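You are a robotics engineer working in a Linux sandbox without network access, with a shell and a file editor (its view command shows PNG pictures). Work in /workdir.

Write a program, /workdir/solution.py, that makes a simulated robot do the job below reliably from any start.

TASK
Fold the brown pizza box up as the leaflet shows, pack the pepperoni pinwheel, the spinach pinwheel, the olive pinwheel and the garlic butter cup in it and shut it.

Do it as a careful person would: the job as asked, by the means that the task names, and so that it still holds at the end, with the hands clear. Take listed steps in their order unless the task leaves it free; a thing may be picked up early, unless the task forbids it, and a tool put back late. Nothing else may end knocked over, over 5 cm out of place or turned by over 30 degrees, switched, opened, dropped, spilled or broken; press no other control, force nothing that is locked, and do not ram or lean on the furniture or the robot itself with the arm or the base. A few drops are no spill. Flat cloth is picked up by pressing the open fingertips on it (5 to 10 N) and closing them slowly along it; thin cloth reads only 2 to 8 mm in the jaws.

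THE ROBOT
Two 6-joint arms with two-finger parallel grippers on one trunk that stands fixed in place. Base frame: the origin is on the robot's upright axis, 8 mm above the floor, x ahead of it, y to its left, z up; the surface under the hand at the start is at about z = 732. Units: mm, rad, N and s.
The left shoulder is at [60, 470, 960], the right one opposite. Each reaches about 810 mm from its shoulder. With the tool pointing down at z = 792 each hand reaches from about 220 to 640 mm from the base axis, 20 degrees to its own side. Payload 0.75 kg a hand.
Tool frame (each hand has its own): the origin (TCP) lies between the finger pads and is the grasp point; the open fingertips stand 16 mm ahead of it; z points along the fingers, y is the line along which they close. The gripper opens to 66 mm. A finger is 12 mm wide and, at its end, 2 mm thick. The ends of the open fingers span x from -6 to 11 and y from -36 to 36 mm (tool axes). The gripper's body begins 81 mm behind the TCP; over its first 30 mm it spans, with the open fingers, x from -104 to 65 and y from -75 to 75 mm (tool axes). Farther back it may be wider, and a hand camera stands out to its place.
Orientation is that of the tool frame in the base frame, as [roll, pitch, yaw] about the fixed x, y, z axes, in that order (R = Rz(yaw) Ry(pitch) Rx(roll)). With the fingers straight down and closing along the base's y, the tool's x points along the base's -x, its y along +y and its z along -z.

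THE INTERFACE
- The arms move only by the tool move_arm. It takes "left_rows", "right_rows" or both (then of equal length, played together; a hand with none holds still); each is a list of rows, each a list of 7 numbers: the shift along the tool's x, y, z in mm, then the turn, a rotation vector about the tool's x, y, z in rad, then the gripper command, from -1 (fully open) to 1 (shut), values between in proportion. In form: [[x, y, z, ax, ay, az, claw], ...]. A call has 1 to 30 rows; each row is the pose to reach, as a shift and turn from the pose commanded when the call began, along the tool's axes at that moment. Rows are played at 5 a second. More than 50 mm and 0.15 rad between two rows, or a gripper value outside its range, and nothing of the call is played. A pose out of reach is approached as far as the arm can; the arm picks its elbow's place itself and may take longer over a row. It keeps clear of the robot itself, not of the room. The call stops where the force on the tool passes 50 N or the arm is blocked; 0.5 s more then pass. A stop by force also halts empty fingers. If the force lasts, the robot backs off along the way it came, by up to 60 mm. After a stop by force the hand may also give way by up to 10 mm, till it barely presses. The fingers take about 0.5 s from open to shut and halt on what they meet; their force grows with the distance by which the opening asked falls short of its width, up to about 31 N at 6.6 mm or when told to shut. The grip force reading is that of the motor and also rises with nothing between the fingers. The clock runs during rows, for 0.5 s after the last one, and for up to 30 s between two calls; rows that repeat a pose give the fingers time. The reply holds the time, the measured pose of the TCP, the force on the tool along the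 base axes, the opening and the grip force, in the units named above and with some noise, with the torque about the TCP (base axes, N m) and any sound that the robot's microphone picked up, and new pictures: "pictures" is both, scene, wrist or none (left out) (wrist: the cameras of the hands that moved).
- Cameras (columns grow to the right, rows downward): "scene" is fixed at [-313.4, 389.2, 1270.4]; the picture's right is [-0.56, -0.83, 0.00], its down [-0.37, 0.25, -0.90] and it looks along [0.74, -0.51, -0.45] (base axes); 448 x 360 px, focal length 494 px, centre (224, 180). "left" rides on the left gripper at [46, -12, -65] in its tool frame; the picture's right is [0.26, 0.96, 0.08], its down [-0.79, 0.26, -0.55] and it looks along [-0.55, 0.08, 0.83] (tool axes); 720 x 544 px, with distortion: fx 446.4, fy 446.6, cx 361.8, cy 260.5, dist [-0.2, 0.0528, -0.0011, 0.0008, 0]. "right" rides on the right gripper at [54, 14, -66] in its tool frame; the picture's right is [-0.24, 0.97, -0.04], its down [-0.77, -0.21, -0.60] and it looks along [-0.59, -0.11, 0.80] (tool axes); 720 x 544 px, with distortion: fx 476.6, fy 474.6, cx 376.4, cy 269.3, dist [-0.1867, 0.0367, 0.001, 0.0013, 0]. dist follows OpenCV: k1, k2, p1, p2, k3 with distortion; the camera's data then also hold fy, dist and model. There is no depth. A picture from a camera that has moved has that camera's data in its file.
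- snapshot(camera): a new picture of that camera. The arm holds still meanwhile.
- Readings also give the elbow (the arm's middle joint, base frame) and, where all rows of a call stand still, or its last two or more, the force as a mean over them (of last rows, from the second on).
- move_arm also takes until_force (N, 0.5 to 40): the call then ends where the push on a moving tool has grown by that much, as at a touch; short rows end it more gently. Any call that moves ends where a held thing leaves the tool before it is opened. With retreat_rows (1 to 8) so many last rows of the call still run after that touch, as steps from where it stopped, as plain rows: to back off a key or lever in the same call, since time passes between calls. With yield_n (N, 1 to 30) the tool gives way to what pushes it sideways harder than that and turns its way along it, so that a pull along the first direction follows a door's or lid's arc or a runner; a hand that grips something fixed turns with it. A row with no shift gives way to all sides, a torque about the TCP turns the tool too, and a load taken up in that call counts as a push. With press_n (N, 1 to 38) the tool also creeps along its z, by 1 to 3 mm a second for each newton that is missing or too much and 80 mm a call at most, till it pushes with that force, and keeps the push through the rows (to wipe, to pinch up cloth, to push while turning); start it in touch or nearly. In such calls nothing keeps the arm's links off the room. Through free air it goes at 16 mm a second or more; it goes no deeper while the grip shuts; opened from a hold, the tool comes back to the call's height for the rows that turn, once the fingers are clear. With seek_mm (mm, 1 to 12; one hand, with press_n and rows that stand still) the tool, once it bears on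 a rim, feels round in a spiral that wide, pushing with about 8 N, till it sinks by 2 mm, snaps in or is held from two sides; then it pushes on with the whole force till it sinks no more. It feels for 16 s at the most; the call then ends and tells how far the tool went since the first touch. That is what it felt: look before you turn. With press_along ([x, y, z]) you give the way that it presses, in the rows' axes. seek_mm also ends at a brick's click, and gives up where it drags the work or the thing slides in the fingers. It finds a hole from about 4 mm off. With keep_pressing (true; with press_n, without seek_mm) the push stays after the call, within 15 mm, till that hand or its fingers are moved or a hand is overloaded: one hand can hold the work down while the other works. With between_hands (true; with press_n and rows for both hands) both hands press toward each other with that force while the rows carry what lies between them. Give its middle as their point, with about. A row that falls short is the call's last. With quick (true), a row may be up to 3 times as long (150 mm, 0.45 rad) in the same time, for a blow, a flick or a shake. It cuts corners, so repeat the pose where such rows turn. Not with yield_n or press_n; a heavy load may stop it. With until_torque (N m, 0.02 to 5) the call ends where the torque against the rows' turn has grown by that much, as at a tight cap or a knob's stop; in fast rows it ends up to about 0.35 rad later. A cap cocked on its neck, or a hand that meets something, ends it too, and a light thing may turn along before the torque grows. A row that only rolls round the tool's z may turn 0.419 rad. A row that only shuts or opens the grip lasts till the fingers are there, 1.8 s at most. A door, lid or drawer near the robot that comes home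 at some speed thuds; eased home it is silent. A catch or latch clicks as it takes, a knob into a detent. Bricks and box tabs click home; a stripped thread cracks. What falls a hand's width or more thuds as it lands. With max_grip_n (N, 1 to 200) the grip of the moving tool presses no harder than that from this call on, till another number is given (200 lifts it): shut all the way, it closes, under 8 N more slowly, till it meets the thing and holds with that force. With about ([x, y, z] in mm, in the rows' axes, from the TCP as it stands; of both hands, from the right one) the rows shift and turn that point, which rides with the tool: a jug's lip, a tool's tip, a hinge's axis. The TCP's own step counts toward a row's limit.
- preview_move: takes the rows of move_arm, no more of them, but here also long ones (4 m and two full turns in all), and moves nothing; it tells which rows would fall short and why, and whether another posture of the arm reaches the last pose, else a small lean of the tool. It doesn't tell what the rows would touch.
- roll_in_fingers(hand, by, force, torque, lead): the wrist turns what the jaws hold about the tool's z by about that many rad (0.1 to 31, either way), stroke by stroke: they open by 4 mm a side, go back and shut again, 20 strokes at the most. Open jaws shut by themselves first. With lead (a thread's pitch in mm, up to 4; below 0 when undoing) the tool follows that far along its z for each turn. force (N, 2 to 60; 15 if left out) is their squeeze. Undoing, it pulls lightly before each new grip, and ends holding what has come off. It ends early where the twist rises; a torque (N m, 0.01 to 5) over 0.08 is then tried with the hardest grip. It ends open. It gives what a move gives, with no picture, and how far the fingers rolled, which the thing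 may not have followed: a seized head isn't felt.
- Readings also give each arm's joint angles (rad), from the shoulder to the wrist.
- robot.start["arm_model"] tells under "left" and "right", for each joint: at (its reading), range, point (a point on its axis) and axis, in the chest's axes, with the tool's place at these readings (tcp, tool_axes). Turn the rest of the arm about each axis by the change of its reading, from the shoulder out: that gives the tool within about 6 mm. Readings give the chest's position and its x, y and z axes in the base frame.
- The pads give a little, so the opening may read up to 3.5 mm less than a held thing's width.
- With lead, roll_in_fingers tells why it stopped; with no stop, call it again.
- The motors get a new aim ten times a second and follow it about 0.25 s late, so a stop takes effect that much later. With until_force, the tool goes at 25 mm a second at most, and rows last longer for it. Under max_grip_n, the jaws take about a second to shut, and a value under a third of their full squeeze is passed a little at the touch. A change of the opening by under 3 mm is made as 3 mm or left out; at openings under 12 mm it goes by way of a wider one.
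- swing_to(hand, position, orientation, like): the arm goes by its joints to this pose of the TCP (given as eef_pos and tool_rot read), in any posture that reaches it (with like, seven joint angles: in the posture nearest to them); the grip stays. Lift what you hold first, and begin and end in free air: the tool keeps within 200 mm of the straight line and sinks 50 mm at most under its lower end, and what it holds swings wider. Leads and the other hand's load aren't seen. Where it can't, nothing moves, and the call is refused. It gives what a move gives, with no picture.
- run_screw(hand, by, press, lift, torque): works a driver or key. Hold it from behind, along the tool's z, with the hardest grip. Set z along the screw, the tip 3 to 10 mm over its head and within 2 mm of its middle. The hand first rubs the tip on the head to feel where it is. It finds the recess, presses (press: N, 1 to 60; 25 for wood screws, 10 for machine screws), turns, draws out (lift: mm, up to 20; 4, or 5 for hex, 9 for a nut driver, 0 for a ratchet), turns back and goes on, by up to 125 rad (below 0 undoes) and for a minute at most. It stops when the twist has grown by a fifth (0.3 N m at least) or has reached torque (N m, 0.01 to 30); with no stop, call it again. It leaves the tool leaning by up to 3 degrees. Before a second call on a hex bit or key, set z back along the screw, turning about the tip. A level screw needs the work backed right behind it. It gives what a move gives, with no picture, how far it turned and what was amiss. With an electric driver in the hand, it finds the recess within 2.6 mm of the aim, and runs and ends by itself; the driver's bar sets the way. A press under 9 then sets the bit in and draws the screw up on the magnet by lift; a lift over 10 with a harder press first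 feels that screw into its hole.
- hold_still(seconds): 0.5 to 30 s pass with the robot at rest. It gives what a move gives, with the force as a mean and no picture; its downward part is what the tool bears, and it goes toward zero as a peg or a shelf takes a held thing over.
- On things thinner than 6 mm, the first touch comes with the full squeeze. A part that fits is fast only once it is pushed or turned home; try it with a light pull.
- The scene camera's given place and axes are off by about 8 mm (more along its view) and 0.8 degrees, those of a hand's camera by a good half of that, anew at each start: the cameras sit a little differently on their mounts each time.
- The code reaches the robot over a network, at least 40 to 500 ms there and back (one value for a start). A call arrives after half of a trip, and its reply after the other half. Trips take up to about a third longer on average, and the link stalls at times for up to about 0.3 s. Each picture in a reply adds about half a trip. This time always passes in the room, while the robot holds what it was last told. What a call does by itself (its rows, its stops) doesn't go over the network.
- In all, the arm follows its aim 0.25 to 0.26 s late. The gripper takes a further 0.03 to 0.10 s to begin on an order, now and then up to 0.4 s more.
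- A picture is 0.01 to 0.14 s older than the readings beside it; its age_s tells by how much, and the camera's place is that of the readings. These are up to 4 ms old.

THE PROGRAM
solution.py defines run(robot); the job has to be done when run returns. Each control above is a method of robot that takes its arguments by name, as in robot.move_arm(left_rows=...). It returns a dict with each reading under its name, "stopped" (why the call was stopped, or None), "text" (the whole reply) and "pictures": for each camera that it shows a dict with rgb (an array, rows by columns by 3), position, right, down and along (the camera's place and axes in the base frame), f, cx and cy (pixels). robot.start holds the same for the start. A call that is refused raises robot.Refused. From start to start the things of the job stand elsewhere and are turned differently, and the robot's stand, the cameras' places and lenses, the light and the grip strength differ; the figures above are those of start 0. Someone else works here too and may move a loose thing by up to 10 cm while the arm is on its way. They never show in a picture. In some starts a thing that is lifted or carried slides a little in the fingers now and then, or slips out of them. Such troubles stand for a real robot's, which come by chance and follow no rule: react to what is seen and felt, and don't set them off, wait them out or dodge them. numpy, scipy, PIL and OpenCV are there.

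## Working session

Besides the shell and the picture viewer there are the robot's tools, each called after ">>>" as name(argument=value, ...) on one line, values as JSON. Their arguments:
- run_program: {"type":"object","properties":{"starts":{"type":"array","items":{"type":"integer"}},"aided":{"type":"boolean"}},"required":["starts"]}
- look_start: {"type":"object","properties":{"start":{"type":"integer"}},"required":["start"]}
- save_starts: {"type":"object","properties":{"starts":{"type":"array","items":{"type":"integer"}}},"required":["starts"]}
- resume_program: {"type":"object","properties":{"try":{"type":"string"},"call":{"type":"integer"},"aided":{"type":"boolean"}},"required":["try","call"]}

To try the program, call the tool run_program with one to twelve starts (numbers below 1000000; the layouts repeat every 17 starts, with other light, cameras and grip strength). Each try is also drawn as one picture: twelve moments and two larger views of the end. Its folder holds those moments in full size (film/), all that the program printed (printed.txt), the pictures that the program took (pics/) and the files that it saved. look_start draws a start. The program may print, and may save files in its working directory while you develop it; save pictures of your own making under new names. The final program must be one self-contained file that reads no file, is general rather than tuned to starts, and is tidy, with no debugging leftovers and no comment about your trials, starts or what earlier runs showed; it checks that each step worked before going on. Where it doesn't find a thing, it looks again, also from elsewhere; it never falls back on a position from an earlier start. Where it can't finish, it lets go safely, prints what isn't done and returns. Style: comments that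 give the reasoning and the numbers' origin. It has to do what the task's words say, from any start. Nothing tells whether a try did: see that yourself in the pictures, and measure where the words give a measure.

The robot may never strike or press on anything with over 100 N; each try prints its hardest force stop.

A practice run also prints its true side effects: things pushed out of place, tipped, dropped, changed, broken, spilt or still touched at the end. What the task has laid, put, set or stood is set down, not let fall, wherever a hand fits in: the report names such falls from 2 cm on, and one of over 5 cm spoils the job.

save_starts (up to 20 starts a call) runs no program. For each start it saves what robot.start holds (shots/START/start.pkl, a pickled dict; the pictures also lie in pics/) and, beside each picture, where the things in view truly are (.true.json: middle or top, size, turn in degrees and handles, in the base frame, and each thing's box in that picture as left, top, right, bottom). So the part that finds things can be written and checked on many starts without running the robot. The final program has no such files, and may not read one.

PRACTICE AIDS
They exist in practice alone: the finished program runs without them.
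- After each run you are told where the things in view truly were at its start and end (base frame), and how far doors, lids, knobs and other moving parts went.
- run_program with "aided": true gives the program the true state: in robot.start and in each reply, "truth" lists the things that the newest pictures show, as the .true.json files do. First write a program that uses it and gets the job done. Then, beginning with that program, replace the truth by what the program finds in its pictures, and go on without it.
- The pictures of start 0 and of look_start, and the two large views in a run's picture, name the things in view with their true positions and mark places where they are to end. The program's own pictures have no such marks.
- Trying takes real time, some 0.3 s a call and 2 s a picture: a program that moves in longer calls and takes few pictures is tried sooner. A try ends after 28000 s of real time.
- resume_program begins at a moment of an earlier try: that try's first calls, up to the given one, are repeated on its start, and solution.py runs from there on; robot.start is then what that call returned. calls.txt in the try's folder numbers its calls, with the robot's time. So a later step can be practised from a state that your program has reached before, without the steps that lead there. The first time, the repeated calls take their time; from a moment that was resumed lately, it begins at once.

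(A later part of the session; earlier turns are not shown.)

```bash
cd /workdir && awk 'length>120' src/*.py && wc -l src/*.py && cat src/72_slide.py
```

```text
  119 src/10_geom.py
  295 src/20_arm.py
  157 src/30_cam.py
  120 src/40_box.py
  180 src/50_see.py
   74 src/60_food.py
  133 src/70_job.py
  121 src/72_slide.py
  424 src/75_fold.py
  201 src/80_pack.py
   66 src/90_run.py
 1890 total
# --------------------------------------------------------------------------- holding and sliding the box

# Where the box is slid to for each fold (x, y, yaw): the middle of the room that is left between the
# arms' reach, the robot's own bench and the leaflet at the back of the table.
PLACES = {"far side": (365, 105, 3), "near side": (420, 20, -11),
          "far front ear": (400, 58, -3), "near front ear": (400, 58, -3),
          "far back ear": (367, -50, -3), "near back ear": (404, -50, 1), "front": (400, -10, 0),
          "far wing": (368, 135, -3), "near wing": (386, 170, 9), "flap": (388, 175, 0), "lid": (388, 70, -1)}
PLACE_TOLERANCE = vec(8, 11, 3)  # what that room allows
BY_THE_EDGE = ("near side", "near wing", "flap")  # for these a finger needs table under it, close to the robot


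class Slider(Station):
    """Holds the box down and slides it about."""

    def __init__(self, robot):
        super().__init__(robot)
        self.outward = 0  # how much farther out than usual the table may begin
        self.leeway = 1  # the share of the places' tolerance that is used
        self.by_ends = False  # whether the box is taken by its ends, or else by pressing on it
        self.has_room = False  # where the blank lies at first, a wall may stand close to its far end

    @property
    def overhang(self):
        """How far the folded flap leans out over the end of the lid."""
        return (FLAP - FLAP_EDGE) * max(0, cos(self.box.angles["flap"])) * (self.box.angles["flap"] > 45)

    def holding(self, arm, x, y, lean=32):
        """The pose with both fingertips on the card, which keep it from turning.

        The hand leans to its own side, out of the other's way.
        """
        behind = Y * arm.side
        return self.box.pose @ tip_at((x, y, HALF_CARD + 5 * sin(lean)), leaning(behind, lean, -behind))

    def pressing(self, arm, pose, force):
        """A way that comes down on a pose, slowly at the end, and then presses."""
        return self.over(arm, pose).line(shift(12 * Z) @ pose).line(pose, 30).stay(2, push=-force * Z)

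    def hold(self, arm, x, y, lean=32, force=18):
        """Presses the box on the table, after a look at where it now is.

        18 N withstand the other hand's push and, with the joints' friction, still read under the 50 N stop.
        """
        view = self.cameras[self.other(arm)].look()
        self.play(self.away(self.other(arm)))
        self.play(self.over(arm, self.holding(arm, x, y, lean)))
        self.look([arm], views=[view])
        self.play(self.pressing(arm, self.holding(arm, x, y, lean), force))

    def foothold(self, arm):
        """The pose in which a hand takes its half of the box along.

        It stands against its end of the box, or else presses on the card, not too near the robot. Pressing
        is the second choice: the card may grip the table as well as the fingertips grip the card.
        """
        is_up = self.box.angles["front" if arm is self.left else "flap"] > 30
        if not self.by_ends:
            y, lean = (-260, 0) if arm is self.right else (0 if is_up else 150, 32)
            return self.holding(arm, np.clip(340 - apply(self.box.pose, (0, y, 0))[0], 0, 48), y, lean)
        if arm is self.left:
            y, z, lean = (FRONT + HALF_CARD, 9, 7) if is_up else (INNER_EDGE, -1, 7)
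        else:
            y, z, lean = (FLAP - 3, 5, 14) if is_up else (FLAP_EDGE, -1, 7)
        return self.box.pose @ tip_at((15, y, z), leaning(arm.side * Y, lean, -X), arm.side * OPEN / 2)

    def slide(self, arms, move, spin):
        """Shifts and turns the box by 8 mm a row, with the hands in step."""
        path = [shift(move * part) @ hinge(self.box.pose[:3, 3], Z, spin * part)
                for part in np.linspace(0, 1, int((norm(move) + 5 * abs(spin)) / 8) + 2)]
        poses = {arm: self.foothold(arm) for arm in arms}
        # Hands that take the box by its ends come down beside it and then close in.
        outward = {arm: self.by_ends * arm.side * self.box.pose[:3, 1] for arm in arms}
        gap, ways = 8 + self.overhang, []
        for arm, pose in poses.items():
            down = 5 * (apply(pose, TIP + arm.side * OPEN / 2 * Y)[2] < self.table + 5) if self.by_ends else 8
            ways.append(self.pressing(arm, shift(gap * outward[arm]) @ pose, down))
        self.play(*ways)
        if self.by_ends:
            # A tip that rubs the table wedges on its way out from the shoulder, so they take the ends up a little.
            self.play(*(Way(arm).line(shift(arm.felt_height) @ pose, 15).stay(3, push=arm.push - 6 * outward[arm])
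                        .by(2.5 * Z, 2, push=-6 * outward[arm]) for arm, pose in poses.items()))
            poses = {arm: arm.pose(arm.aim) for arm in arms}
        self.play(*(Way(arm).stay(3, push=arm.push + 3 * unit((path[-1] @ pose - pose)[:3, 3]))
                    .through([step @ pose for step in path]).stay(2).by(gap * outward[arm], 30, push=arm.push / 3)
                    for arm, pose in poses.items()))
        self.box.pose = path[-1] @ self.box.pose
        self.play(*(self.away(arm) for arm in arms))

    def move_box(self, place):
        """Slides the box to a place with both hands, in goes of up to 140 mm with a look after each."""
        x, y, yaw = PLACES[place] + self.outward * X * (place in BY_THE_EDGE)
        last_goes = 0
        for _ in range(14):
            begin = self.box.pose[:3, 3]
            move, spin = vec(x, y, begin[2]) - begin, yaw - np.degrees(rotvec(self.box.pose[:3, :3])[2])
            if np.all(np.abs([*move[:2], spin]) < self.leeway * PLACE_TOLERANCE):
                return
            part = min(1, 140 / (norm(move) + 1))
            arms, move, spin = self.arms, move * part, spin * part
            if not (self.has_room and all(self.left.reaches(shift(up * Z - 20 * Y) @ self.foothold(self.left))
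                                          for up in (0, 100))):
                arms, move, spin = [self.right], 70 * Y, 0
            # The hand that is more in the other's way goes first.
            for arm in sorted(arms, key=lambda arm: norm((arm.pose() - self.foothold(self.other(arm)))[:3, 3])):
                self.play(self.over(arm, self.foothold(arm), height=100))
            self.look(arms)
            if norm(self.box.pose[:3, 3] - begin) > 10:
                continue  # it has been moved, so the go is planned anew
            try:
                self.slide(arms, move, spin)
            finally:  # unless the box is seen to have followed, the next go takes it the other way
                self.by_ends, self.has_room = not self.by_ends, True
            meant = self.box.pose
            self.look_from_above()
            missed = max(norm(apply(meant, end) - apply(self.box.pose, end)) for end in (0 * Y, FLAP * Y))
            last_goes += part == 1
            self.by_ends |= bool(missed < 10 + 0.3 * (norm(move) + 5 * abs(spin)) and last_goes != 3)
        raise Failed("the box does not slide to where both hands reach it")
```

```bash
cd /workdir && cat src/75_fold.py
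```

```text
# --------------------------------------------------------------------------- bending one crease

SET = 0.6  # a crease held for 8 s keeps this share of its angle; under about 13 degrees it keeps none
LIFTED = 9  # from this angle on, a fingertip fits under a panel's edge


class Bender(Slider):
    """Lifts a panel off the table and bends its crease, while the other hand holds the box."""

    def crease(self, name, along):
        """A frame on a crease: x points out along the unfolded panel, z to where it folds."""
        panel = PANELS[name]
        out = np.cross(Z, panel.axis)
        axes = np.column_stack([out, np.cross(Z, out), Z])
        return self.box.panel(panel.parent) @ frame(axes, panel.point + np.abs(panel.axis) * along)

    def scoop(self, name, along, camera_side, lean=12):
        """A function that gives the pose with the outer fingertip at (out, up) from a crease."""
        crease = self.crease(name, along)
        axes = leaning(crease[:3, 0], lean, self.box.pose[:3, :3] @ camera_side)
        side = OPEN / 2 * np.sign(axes[:, 1] @ crease[:3, 0])
        return lambda out, up: tip_at(apply(crease, (out, 0, up)), axes, side)

    def prise_up(self, arm, name, length, along, camera_side, to, forces):
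        """Lifts the edge of a panel that lies flat, `length` from its crease; tells if one of the forces did it."""
        for force in forces:
            self.play(self.over(arm, self.scoop(name, along, camera_side)(length, 0)))
            self.look([arm])
            if self.walk_under(arm, self.crease(name, along), length, camera_side, to, force):
                return True
        return False

    def walk_under(self, arm, crease, length, camera_side, to, force):
        """Gets the outer fingertip under a panel's edge and lifts it to an angle.

        The tip is too blunt to be wedged in, and friction alone lifts the edge only a little. So one
        corner of the tip presses against the edge and takes it up by 4 mm; the hand then tilts till the
        other corner is below the card, and turns that corner in under it.
        """
        axes, outward, aside = crease[:3, :3], crease[:3, 0], self.box.pose[:3, :3] @ camera_side
        holder = self.other(arm)

        def at(angle, lean, tilt, yaw, off=0 * X):
            slopes = np.tan(np.radians((lean, tilt, yaw)))
            tool = pointing(slopes[1] * aside - slopes[0] * outward - Z, aside - slopes[2] * outward)
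            edge = apply(crease, turn(-Y, angle) @ (length, 0, -HALF_CARD) + off)
            return tip_at(edge - 5 * tool[:, 0], tool, OPEN / 2 * np.sign(tool[:, 1] @ outward))

        def brace(newtons):  # the holding arm is soft too, and would be pushed along with the box
            return Way(holder).stay(3).stay(5, push=holder.push * Z + newtons * outward)

        # Lean, tilt and yaw of the hand: across the tip's 10 mm, 15 degrees make 2.6 mm, a little over its thickness.
        corner, stepped, under = (10, -6, 14), (10, 15, 14), (16, 15, -5)
        beside = at(0, *corner, (7 + self.overhang, 0, 14))
        way = self.over(arm, beside).line(beside)
        self.play(way.line(at(0, *corner, 7 * X), 30).stay(2, push=-8 * Z))
        crease = shift(arm.felt_height) @ crease
        way = Way(arm).line(at(0, *corner), 15).stay(5, push=axes @ (-force, 0, -8))
        way.line(at(0, *corner, Z), 1, push=-force * outward)  # slowly, or the arm springs up from the table
        self.play(way.line(at(0, *corner, 3.7 * Z), 5, push=axes @ (-force, 0, 1)), brace(force - 3))
        self.play(Way(arm).line(at(0, *stepped, 4 * Z), 15).stay(2).line(at(0, *under, 4.5 * Z), 15))
        # With no edge to push against, the finger has gone on inward. It cannot slip over a folded flap.
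        if arm.lag @ outward > 9 and self.box.angles["flap"] < 45:
            self.play(Way(arm).by(20 * Z, 30, push=0 * Z), brace(0))
            return False
        crease = shift(-np.clip(arm.lag @ outward, 0, 6) * outward) @ crease  # the box may have crept away
        way = Way(arm).stay(2, push=axes @ (-8, 0, 1))
        for angle in np.linspace(np.degrees(7 / length), to, 8):
            way.line(at(angle, *under), 6 + angle / 3, push=axes @ turn(-Y, angle) @ (-8, 0, 3))
        self.play(way, brace(4))
        return True

    def touching(self, name, angle, pose, hull):
        """Moves a pose along a panel's normal till a finger just touches its outer face."""
        panel = self.box.folded({name: angle}).panel(name)
        local = apply(inverse(panel) @ pose, hull)
        depth = local[PANELS[name].outside_by(local) < 0, 2].max(initial=local[:4, 2].max())
        pose = shift(-(depth + HALF_CARD) * panel[:3, 2]) @ pose
        return pose @ shift(-max(0, self.table + 3 - apply(pose, hull)[:, 2].min()) * Z)

    def bend(self, arm, name, at, radius, to, force, most, opening=OPEN, clearance=12, dwell=8):
        """Pushes a panel round its crease, keeps it there till the crease has set, and lets it back.

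        The push begins with `force` and grows up to `most` for as long as the finger falls short.
        """
        axes, begin = self.crease(name, 0)[:3, :3], self.box.angles[name]
        hull = finger_hull(np.sign(at(radius, 0)[:3, 1] @ axes @ (1, 0, -1)), opening, 1)

        def pose(angle):
            return self.touching(name, angle, at(radius * cos(angle), radius * sin(angle)), hull)

        def off(angle, distance=12):
            return shift(distance * unit(axes @ turn(-Y, angle) @ -Z * LEVEL)) @ pose(angle)

        beside = off(begin, clearance)
        way = self.over(arm, beside, opening, 70).line(beside, 50).stay(1)
        for angle in np.linspace(begin, to, int(abs(to - begin) / 8) + 2):
            inward = 2 * force * max(0, 1 - angle / 60)  # this keeps the finger under a low panel
            way.line(pose(angle), 50, push=axes @ turn(-Y, angle) @ (-inward, 0, force))
        self.play(way, max_grip_n=FULL_GRIP)
        normal, until = axes @ turn(-Y, to) @ Z, self.rig.reply["clock"] + dwell
        while self.rig.reply["clock"] < until:
            force = np.clip(force + 0.8 * arm.lag @ normal, 0, most)  # 0.8 N/mm is about the arm's stiffness
            self.play(Way(arm).stay(2, push=force * normal))
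        way, rest = Way(arm), max(begin, SET * to)
        for angle in np.linspace(to, rest - 8, 5)[1:]:
            way.line(pose(angle), 60, push=0 * Z)
        self.play(way.line(off(rest - 8)).line(self.lifted(way.end, 75)))
        self.box.angles[name] = rest

    def straighten(self, arm, kind, along, camera_side, to):
        """A crease's friction leaves a wall 8 degrees of play; this nudges both of a kind to the inner end of it."""
        for name in ("far " + kind, "near " + kind):
            at = self.scoop(name, along, camera_side, -10)
            self.play(self.over(arm, at(20, 60), height=105))
            self.bend(arm, name, at, 38 if kind == "side" else 30, to, 2, 3, dwell=1)

    def raise_panel(self, arm, name, length, alongs, camera_side, to, most, goal):
        """Prises a panel up and bends it, harder and farther each time, till it is seen to rest at the goal.

        `alongs` are the places along the crease for prising and for bending.
        """
        bends = 0
        for force in (11.5, 13, 14.5) * 3:
            short = goal - self.box.angles[name]
            if short < 2 + bends:
                return
            outward, views = self.crease(name, 0)[:3, 0], []
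            if self.box.angles[name] < LIFTED:
                self.box.angles[name] = 0
                self.prise_up(arm, name, length, alongs[0], camera_side, 50, [force])
                self.rig.wait(3)
                self.play(Way(arm).by(26 * outward, 30, push=0 * Z))
            else:
                to, bends = min(to + (bends > 0) * min(short / SET, 8), 164), bends + 1
                self.bend(arm, name, self.scoop(name, alongs[1], camera_side), length - 11, to, 4, most, dwell=13)
                views.append(self.cameras[arm].look())
                self.play(Way(arm).by(30 * Z - 45 * outward + 25 * arm.side * Y).stay(1))
                self.box.angles.update(dict.fromkeys(hanging_on([name])[1:], -7))  # a side's ears get bent back
            self.look([arm], {name: (0, 120)}, views=views)
        raise Failed(f"the {name} does not stand up")


# --------------------------------------------------------------------------- the leaflet's folds

class Folder(Bender):
    """Folds the box. Each crease is bent to the angle at which it is to rest, divided by SET."""

    def raise_side(self, name):
        """From 135 degrees on a side's ears bear on the flat walls and have to give, hence up to 24 N."""
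        self.move_box(name)
        self.hold(self.right, -25 if name == "far side" else 15, -12)
        self.raise_panel(self.left, name, SIDE_EDGE - SIDE, (45, 82), -Y, to=147, most=24, goal=83)

    def fold_ear(self, name):
        """An ear has to rest about square, or it jams the wall that comes up behind it."""
        arm, held_at, to, least = (self.left, -32, 152, 82) if "front" in name else (self.right, 21, 159, 89)
        side, opening = 1 if "far" in name else -1, 32  # so the idle finger passes between the ears' ends
        self.move_box(name)
        self.hold(self.other(arm), -27 * side, held_at, force=12)
        behind = self.box.pose[:3, 1] * arm.side
        camera_side = -behind - 0.06 * X * (name == "near back ear")  # there the wrist is near its stop

        def at(out, up):
            # A push high on the ear would tip the side in, so the hand leans away and touches it 14 mm up.
            crease = self.crease(name, side * (SIDE + 14))
            outside = unit(crease[:3, :3] @ (up, 0, -out))
            axes = leaning((outside + 0.5 * behind) * LEVEL, 14, camera_side)
            return tip_at(apply(crease, (out, 0, up)), axes, -opening / 2 * np.sign(axes[:, 1] @ crease[:3, 2]))

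        for more in (0, 3, 6):
            if self.box.angles[name] > least - more / 2:
                return
            self.bend(arm, name, at, 45, to + more, 1, 2, opening, clearance=20)  # the ear's top leans out by 8 mm
            self.box.angles[PANELS[name].parent] = 78  # the side gives way a little
            self.look([arm], {name: (-36, 120)})
        if self.box.angles[name] < least - 4:
            raise Failed(f"the {name} does not stay folded")

    def front_stands(self):
        """Whether the front wall rests high enough to be rolled over, as seen from before it."""
        held, before = self.box.pose, self.scoop("front", 0, -X, 38)(140, 80)
        self.play(self.over(self.left, before, height=115).line(before))
        self.look([self.left], {"front": (0, 90)})
        if norm((self.box.pose - held)[:3, 3]) < 6:  # from here the wall's angle can pass for so small a shift
            self.box.pose = held
        return self.box.angles["front"] > 35

    def raise_front(self):
        """Lifted by its edge, the front's three creases share the angle and none of them sets.

        So the finger goes on under it at once, to the outer wall, and pushes that against the ears.
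        """
        arm, is_flat = self.left, self.box.angles["front"] < LIFTED
        if is_flat:
            self.box.angles["front"] = 0
            self.move_box("front")
        self.hold(self.right, 0, -19)
        if is_flat and not self.prise_up(arm, "front", INNER_EDGE - FRONT, 0, -X, 17, (11, 12.5, 14, 15.5)):
            raise Failed("the finger keeps slipping off the front wall")
        at, inward = self.scoop("front", 0, -X, 38), -self.box.pose[:3, 1]
        way = Way(arm) if is_flat else self.over(arm, at(125, 8)).line(at(125, 8)).line(at(95, 8), 40)
        way.line(at(99 * cos(32), 99 * sin(32)), 35, push=inward)
        # The tip goes in low while the edge rides up the finger; dragged along the inner wall, it would curl it over.
        for out, up in ((68, 7), (34, 8), (30, 24)):
            way.line(at(out, up), 50).stay(1)
        self.play(way.line(at(18, 36), 40, push=3 * inward).line(at(HALF_CARD, 40), 40, push=5 * inward))
        self.rig.wait(8)
        self.play(Way(arm).line(at(60, 60), 70, push=0 * Z).line(at(140, 80)))
        if not self.front_stands():
            raise Failed("the front wall does not stay up")

    def astride(self, out, up, opening, lean):
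        """The left hand astride the front wall, with its inner fingertip at (out, up) from the wall's foot."""
        crease = self.crease("front", 30)
        axes = leaning(crease[:3, 0], lean, -self.box.pose[:3, 0])
        return tip_at(apply(crease, (out, 0, up)), axes, -opening / 2 * np.sign(axes[:, 1] @ crease[:3, 0]))

    def roll_over(self):
        """The inner finger rolls the inner wall over the ears and down; then the jaws pinch both walls together."""
        arm = self.left
        if not self.right.push.any():
            self.hold(self.right, 0, -19)
        self.straighten(arm, "side", 74, -Y, 94)  # leaning out, they hold the ears' ends up in the inner wall's way
        # The wall is first pushed upright: by its upper half, or from below once that has been bent over.
        if self.box.angles["top"] + self.box.angles["inner"] < 60:
            if not self.front_stands():  # the ears may have caught on it
                self.raise_front()
            path = [(86 * cos(angle), 86 * sin(angle), 46, 15) for angle in (35, 50, 60, 70, 80, 90)]
        else:
            path = [(out - OPEN * cos(38), up + OPEN * sin(38), OPEN, 38)
                    for out, up in ((90, 24), (32, 24), (18, 36), (4, 44))]
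        before, outward = self.astride(100, *path[0][1:]), self.box.pose[:3, 1]
        way = self.over(arm, before, path[0][2], 115).line(before)
        for point in path:
            way.line(self.astride(*point), 50)
        self.play(way, max_grip_n=FULL_GRIP)
        self.box.angles.update(front=58, top=50, inner=20)  # where it would spring back to
        # The finger goes round the inner crease, which ends 7 mm in and 51 mm up. It pushes close to that
        # crease, so that the outer one bends too, and waits half way for both to set.
        for angle, radius in ((60, 32), (40, 26), (20, 22), (0, 22), (-20, 28), (-40, 36)):
            out = -7 - radius * cos(angle) - HALF_CARD * sin(-angle)
            up = 51 + (radius + 3 * (angle > 0)) * sin(angle) + HALF_CARD * cos(angle)
            lean = np.interp(angle, (-50, 0), (0, 15))
            opening = (6 - out) / cos(lean) if angle < 0 else 44  # the outer finger backs the wall, with play
            push = np.interp(angle, (0, 60), (7, 3)) * (-sin(angle) * outward - cos(angle) * Z)
            way = Way(arm).line(self.astride(out, up, opening, lean), 15, opening, push)
            self.play(way.stay(15 if angle == 0 else 1))
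        self.play(Way(self.right).stay(2, push=0 * Z).by(65 * Z - 20 * Y).by(-50 * Y))
        # Only a pinch at the inner wall's lower edge has the lever to drag its tabs over the floor.
        self.play(Way(arm).line(self.astride(-27, 3, 30, -7), 20, 30, -5 * Z).stay(10))
        self.play(Way(arm).stay(1, push=0 * Z).line(self.astride(-3.5, 6, 0, -5), 15, 0).stay(2))
        if arm.gap < 5:  # that is a single layer of card
            self.box.angles.update(front=40, top=0, inner=0)
            raise Failed("the inner wall does not roll over")
        self.box.angles.update(front=89, top=76, inner=102)  # the tabs stand on the floor and hold its top up

    def lock_tabs(self):
        """The right hand presses on the wall's top while the left eases its pinch, till the tabs click home."""
        # The pinch has drawn the wall to the middle of the jaws.
        self.box = self.box.slid(0, apply(inverse(self.box.pose) @ self.left.pose(), TIP)[1] - (FRONT - 3), 0)
        spot = self.box.pose @ tip_at((-70, FRONT - 5, 54), leaning(-X - 0.22 * Y, 29, -Y))
        outward = self.box.pose[:3, 1]
        self.play(self.over(self.right, shift(-130 * outward) @ spot, 0, 85))
        for _ in range(3):
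            self.play(Way(self.right).line(shift(30 * Z) @ spot).stay(1).line(shift(12 * Z) @ spot, 40)
                      .line(spot, 20).stay(4, push=-12 * Z))
            if self.right.lag[2] < 8:
                break
            spot = shift(5 * np.sign(self.right.lag @ outward) * outward) @ spot  # it slipped off the wall
            self.play(Way(self.right).stay(2, push=0 * Z).by(30 * Z))
        # The pinch takes the tabs past their slots; they drop in as the inner wall springs back.
        for force in (18, 25, 31, 31):
            self.play(Way(self.right).stay(6, push=-force * Z).stay(20), Way(self.left).stay(1), max_grip_n=9)
            self.play(Way(self.left).stay(1, opening=14).stay(8), max_grip_n=FULL_GRIP)
            if self.rig.clicked:
                break
            self.play(Way(self.left).stay(1, opening=0).stay(3))
        self.play(Way(self.left).line(self.astride(-22, 18, 36, 0), 30, 36), Way(self.right).stay(4, push=-24 * Z))
        self.rig.wait(4)
        self.play(Way(self.right).stay(4, push=0 * Z).by(30 * Z).stay(1).by(-130 * Y))
        self.play(Way(self.left).line(self.astride(-36, 18, OPEN, 8), 30, OPEN))
        if not self.rig.clicked:  # a wall that has sprung open in the jaws would lift the box with them
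            self.play(self.pressing(self.right, self.holding(self.right, 0, -19), 12))
        self.play(Way(self.left).by(90 * Z, 50))
        self.play(self.away(self.left))
        if not self.rig.clicked:
            raise Failed("the tabs do not click into their slots")

    def finish_front(self):
        if not self.rig.clicked:
            self.roll_over()
            self.lock_tabs()
        self.box.angles.update({name: LOCKED for name in PANELS
                                if name.endswith(("side", "front ear", "front", "top", "inner"))})

    @property
    def lid_slope(self):
        return self.box.angles["back"] + self.box.angles["lid"]

    def raise_back(self, dwell):
        """Lifts the lid by its far end till the back wall stands, and lets it back to where it rests."""
        arm, is_flat = self.right, self.box.angles["flap"] < 45
        length, lift = (BACK - FLAP_EDGE, 16) if is_flat else (BACK - FLAP + HALF_CARD, 28)
        self.lay_lid()
        if not self.prise_up(arm, "back", length, 0, -X, np.degrees(lift / length), (9, 10.5, 12, 13.5)):
            raise Failed("the finger keeps slipping off the lid")
        # A folded flap lets the lid ride up the finger. Drawn out again, the tip would lodge in the flap's crease.
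        tips = apply(inverse(self.crease("back", 0)) @ arm.pose(), [TIP + side * OPEN / 2 * Y for side in (1, -1)])
        length = min(length, norm(tips).max() + 5)
        # Below 20 degrees the lid's edge would jam on the finger, so only then does that lie flatter and slide in.
        at, way = self.scoop("back", 0, -X, 38), Way(arm)
        for angle, radius, lean in ((13, length - 6, 38), (24, length - 12, 46), (34, 208, 44)):
            way.line(self.scoop("back", 0, -X, lean)(radius * cos(angle), radius * sin(angle)), 35, push=0 * Z).stay(1)
        for angle in range(42, 99, 8):
            way.line(at(208 * cos(angle), 208 * sin(angle)), 70)
        self.play(way.line(at(-45, 200), 50))
        self.rig.wait(dwell)
        way = Way(arm)
        for angle, radius in ((85, 208), (70, 208), (55, 208), (40, 212), (36, 300)):
            way.line(at(radius * cos(angle), radius * sin(angle)))
        self.play(way)
        self.box.angles.update(back=36, lid=2)  # less than SET gives, for the lid's weight
        self.look_from_above({"back": (0, 60), "lid": (0, 60)})
        if self.lid_slope < 2 * LIFTED:
            raise Failed("the back wall and the lid do not stay up")

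    def lay_lid(self):
        """Presses a raised lid back on the table with the inner finger, till its crease has given in."""
        if not self.left.push.any():
            self.hold(self.left, 0, 0)
        if self.lid_slope > LIFTED:
            poses, radius = [], 225 if self.box.angles["flap"] < 45 else 205  # short of the flap
            for angle in np.linspace(55, 0, 8):
                lean = angle / 4 - 4
                out, up = radius * cos(angle) + OPEN * cos(lean), radius * sin(angle) - OPEN * sin(lean) + 2
                poses.append(self.scoop("back", 0, -X, lean)(out, up))
            way = self.away(self.right, shift(50 * Z) @ poses[0])
            for pose in poses:
                way.line(pose, 70)
            self.play(way.stay(2, push=-4 * Z))
            self.rig.wait(15)
            self.play(Way(self.right).stay(2, push=0 * Z).by(80 * Z))
        self.box.angles.update(back=0, lid=0)

    def crease_back(self):
        """Folds the back wall up; then lays the lid down again, as only the table can back its wings and flap."""
        if self.lid_slope < 2 * LIFTED:
            self.move_box("far wing")
            self.raise_back(1)
        self.lay_lid()

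    def fold_wing(self, name):
        """A wing has to rest about square to pass inside its side."""
        self.move_box(name)
        self.hold(self.left, -25 if name == "far wing" else 15, -192, lean=26)
        self.raise_panel(self.right, name, WING_EDGE - WING, (-262, -298), Y, to=154, most=14, goal=89)

    def fold_flap(self):
        """The flap is left short of square: it then springs against the front wall, which keeps the lid shut."""
        self.move_box("flap")
        self.hold(self.left, 10, -184, lean=28)
        self.raise_panel(self.right, "flap", FLAP - FLAP_EDGE, (0, -50), -X, to=122, most=8, goal=69)

    def open_lid(self):
        if self.lid_slope < LIFTED:
            self.move_box("lid")
            self.lay_lid()
            self.straighten(self.right, "wing", -280, Y, 100)  # a finger may have brushed them
        self.raise_back(8)
        self.play(self.away(self.left))

    def shut(self):
        """The right hand swings the lid over and down; the left keeps the box from sliding and tucks the flap in."""
        arm, forward = self.right, self.box.pose[:3, 1]
        back, lid, flap = (self.box.angles[name] for name in ("back", "lid", "flap"))

        def guide(out, up):  # both left fingertips, from the front wall's foot
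            return self.box.pose @ tip_at((0, FRONT + out, up), leaning(Y, 42, -Y)) @ shift(-5 * X)

        def on_flap(angle):
            panel = Box(shift(-FRONT * Y)).folded({"back": 90, "lid": 70, "flap": angle}).panel("flap")
            return guide(*apply(panel, (0, FLAP - 27, -HALF_CARD))[1:])

        def on_lid(back, lid, along=56):
            point = apply(self.box.folded({"back": back, "lid": lid}).panel("lid"), (0, LID - along, -HALF_CARD))
            lean = np.interp(back + lid, (95, 130, 161, 180), (50, 38, 36, 20))  # the hand stays behind the lid
            return tip_at(point, leaning(-forward, lean, -self.box.pose[:3, 0]), OPEN / 2)

        self.play(self.over(self.left, guide(8, 42)).line(guide(8, 42), 40).line(guide(3, 42), 30))
        behind = shift(10 * Z - 25 * forward) @ on_lid(back - 6, lid, 215)
        self.play(self.away(arm, shift(50 * Z - 20 * forward) @ behind).line(behind).stay(2), max_grip_n=FULL_GRIP)
        # The back wall has to stand before the lid bends over, or the wings land on the back ears.
        # So the finger moves in close to the lid's crease as soon as there is room.
        way, nearest = Way(arm).line(on_lid(back - 6, lid, 190)), np.interp(lid, (15, 40), (56, 10))
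        for part in np.linspace(0, 1, 8):
            angles = back + (90 - back) * part, lid + 16 * part
            way.line(on_lid(*angles, np.interp(sum(angles), (45, 70, 82, 102), (165, 150, 130, nearest))), 40)
        for angle in np.linspace(lid + 16, 71, 4)[1:]:
            way.line(on_lid(90, angle), 30, push=-1.5 * Z)
        self.box.angles.update(back=90, lid=70)
        self.play(way.stay(2))
        if norm(arm.lag) > 12:  # a free lid holds the finger back by under 5 mm
            raise Failed("the wings do not pass inside the box")
        # At 70 degrees the flap's edge is still over the front wall. It is pushed in, and led down behind the wall.
        way = Way(self.left).line(guide(28, 50)).line(guide(28, 110)).stay(1)
        for angle in np.linspace(flap - 25, 108, 5):
            way.line(on_flap(angle), 25, push=-3 * forward * (angle > flap))
        self.play(way, Way(arm).stay(len(way.steps) - 4).stay(3, push=3 * forward - 1.5 * Z))
        self.play(Way(arm).line(on_lid(90, 82, 58), 6, push=3 * forward - 3 * Z),
                  Way(self.left).line(guide(-15, 63), 7).stay(4))
        way = Way(self.left).line(guide(14, 65), 40, push=0 * Z).stay(1)
        self.play(way.line(guide(10, 42)).line(guide(3, 42), 30), Way(arm).stay(2, push=-3 * Z))
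        self.box.angles.update({name: LOCKED for name in PANELS if not name.endswith(("floor", "tab"))})
        self.play(Way(arm).line(on_lid(90, 90, 60), 12).stay(5, push=3 * forward - 12 * Z))
        self.rig.wait(15)
        self.play(Way(arm).stay(3, push=0 * Z).by(30 * Z - 10 * forward, 10))
        self.play(*(self.away(arm) for arm in self.arms))
        self.rig.wait(20)  # a lid that is going to creep open has done so by then
        self.look_from_above({"back": (45, 91), "lid": (30, 96)})
        if min(self.box.angles["back"], self.box.angles["lid"]) < 84:
            raise Failed("the lid does not stay shut")
```

```bash
cd /workdir && ./mk centre-open,shut && (timeout 550 ./win 2>&1 | tail -40)
```

```text
fside 365.0 105.0 3 [(21, 'l:walk_under'), (81, 'r:hold'), (76, 'l:walk_under')] best 365.0 105.0 3 [21, 81, 76]
    joint (0.13, 1, 'l:walk_under', 1, -1, -1)
nside 420.0 20.0 -11 [(82, 'r:hold'), (23, 'l:raise_panel'), (45, 'r:hold')] best 420.0 20.0 -11 [82, 23, 45]
    joint (0.07, 5, 'l:walk_under', -1, -1, 1)
ffe 400.0 58.0 -3 [(12, 'l:bend'), (97, 'r:hold'), (87, 'l:bend')] best 400.0 58.0 -3 [12, 97, 87]
    joint (0.09, 1, 'l:bend', 1, -1, -1)
nfe 400.0 58.0 -3 [(62, 'r:hold'), (11, 'l:bend'), (49, 'r:hold')] best 400.0 58.0 -3 [62, 11, 49]
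    joint (0.17, 5, 'l:bend', -1, -1, 1)
fbe 367.0 -50.0 -3 [(57, 'r:bend'), (81, 'l:hold'), (16, 'r:bend')] best 367.0 -50.0 -3 [57, 81, 16]
    joint (0.3, 1, 'r:bend', 1, 1, 1)
nbe 404.0 -50.0 1 [(53, 'l:hold'), (8, 'r:bend'), (45, 'l:hold')] best 404.0 -50.0 1 [53, 8, 45]
    joint (0.16, 5, 'r:bend', -1, 1, -1)
front 400.0 -10.0 0 [(88, 'l:walk_under'), (99, 'l:prise_up'), (69, 'r:hold')] best 400.0 -10.0 0 [88, 99, 69]
    joint (0.36, 1, 'l:walk_under', 1, -1, -1)
roll 400.0 -10.0 0 [(14, 'l:straighten'), (15, 'r:lock_tabs'), (32, 'l:bend')] best 400.0 -10.0 0 [14, 15, 32]
    joint (0.13, 1, 'l:roll_over', 1, -1, -1)
back 368.0 135.0 -3 [(18, 'r:raise_back'), (80, 'r:raise_back'), (53, 'r:walk_under')] best 368.0 135.0 -3 [18, 80, 53]
    joint (0.41, 1, 'r:raise_back', 1, 1, 1)
fwing 368.0 135.0 -3 [(16, 'r:walk_under'), (67, 'l:hold'), (10, 'r:walk_under')] best 368.0 135.0 -3 [16, 67, 10]
    joint (0.1, 1, 'r:walk_under', 1, 1, 1)
nwing 386.0 170.0 9 [(57, 'l:hold'), (17, 'r:raise_panel'), (40, 'l:hold')] best 386.0 170.0 9 [57, 17, 40]
    joint (0.04, 5, 'r:walk_under', -1, 1, -1)
flap 388.0 175.0 0 [(81, 'l:hold'), (72, 'r:bend'), (22, 'r:walk_under')] best 388.0 175.0 0 [81, 72, 22]
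    joint (0.31, 1, 'l:hold', 1, -1, 1)
open 388.0 70.0 -1 [(52, 'r:raise_back'), (53, 'r:bend'), (28, 'r:walk_under')] best 388.0 70.0 -1 [52, 53, 28]
    joint (0.48, 1, 'l:hold', 1, -1, -1)
shut 388.0 70.0 -1 [(69, 'r:shut'), (103, 'l:shut'), (90, 'r:shut')] best 388.0 70.0 -1 [69, 103, 90]
    joint (0.36, 1, 'r:shut', 1, 1, 1)
```

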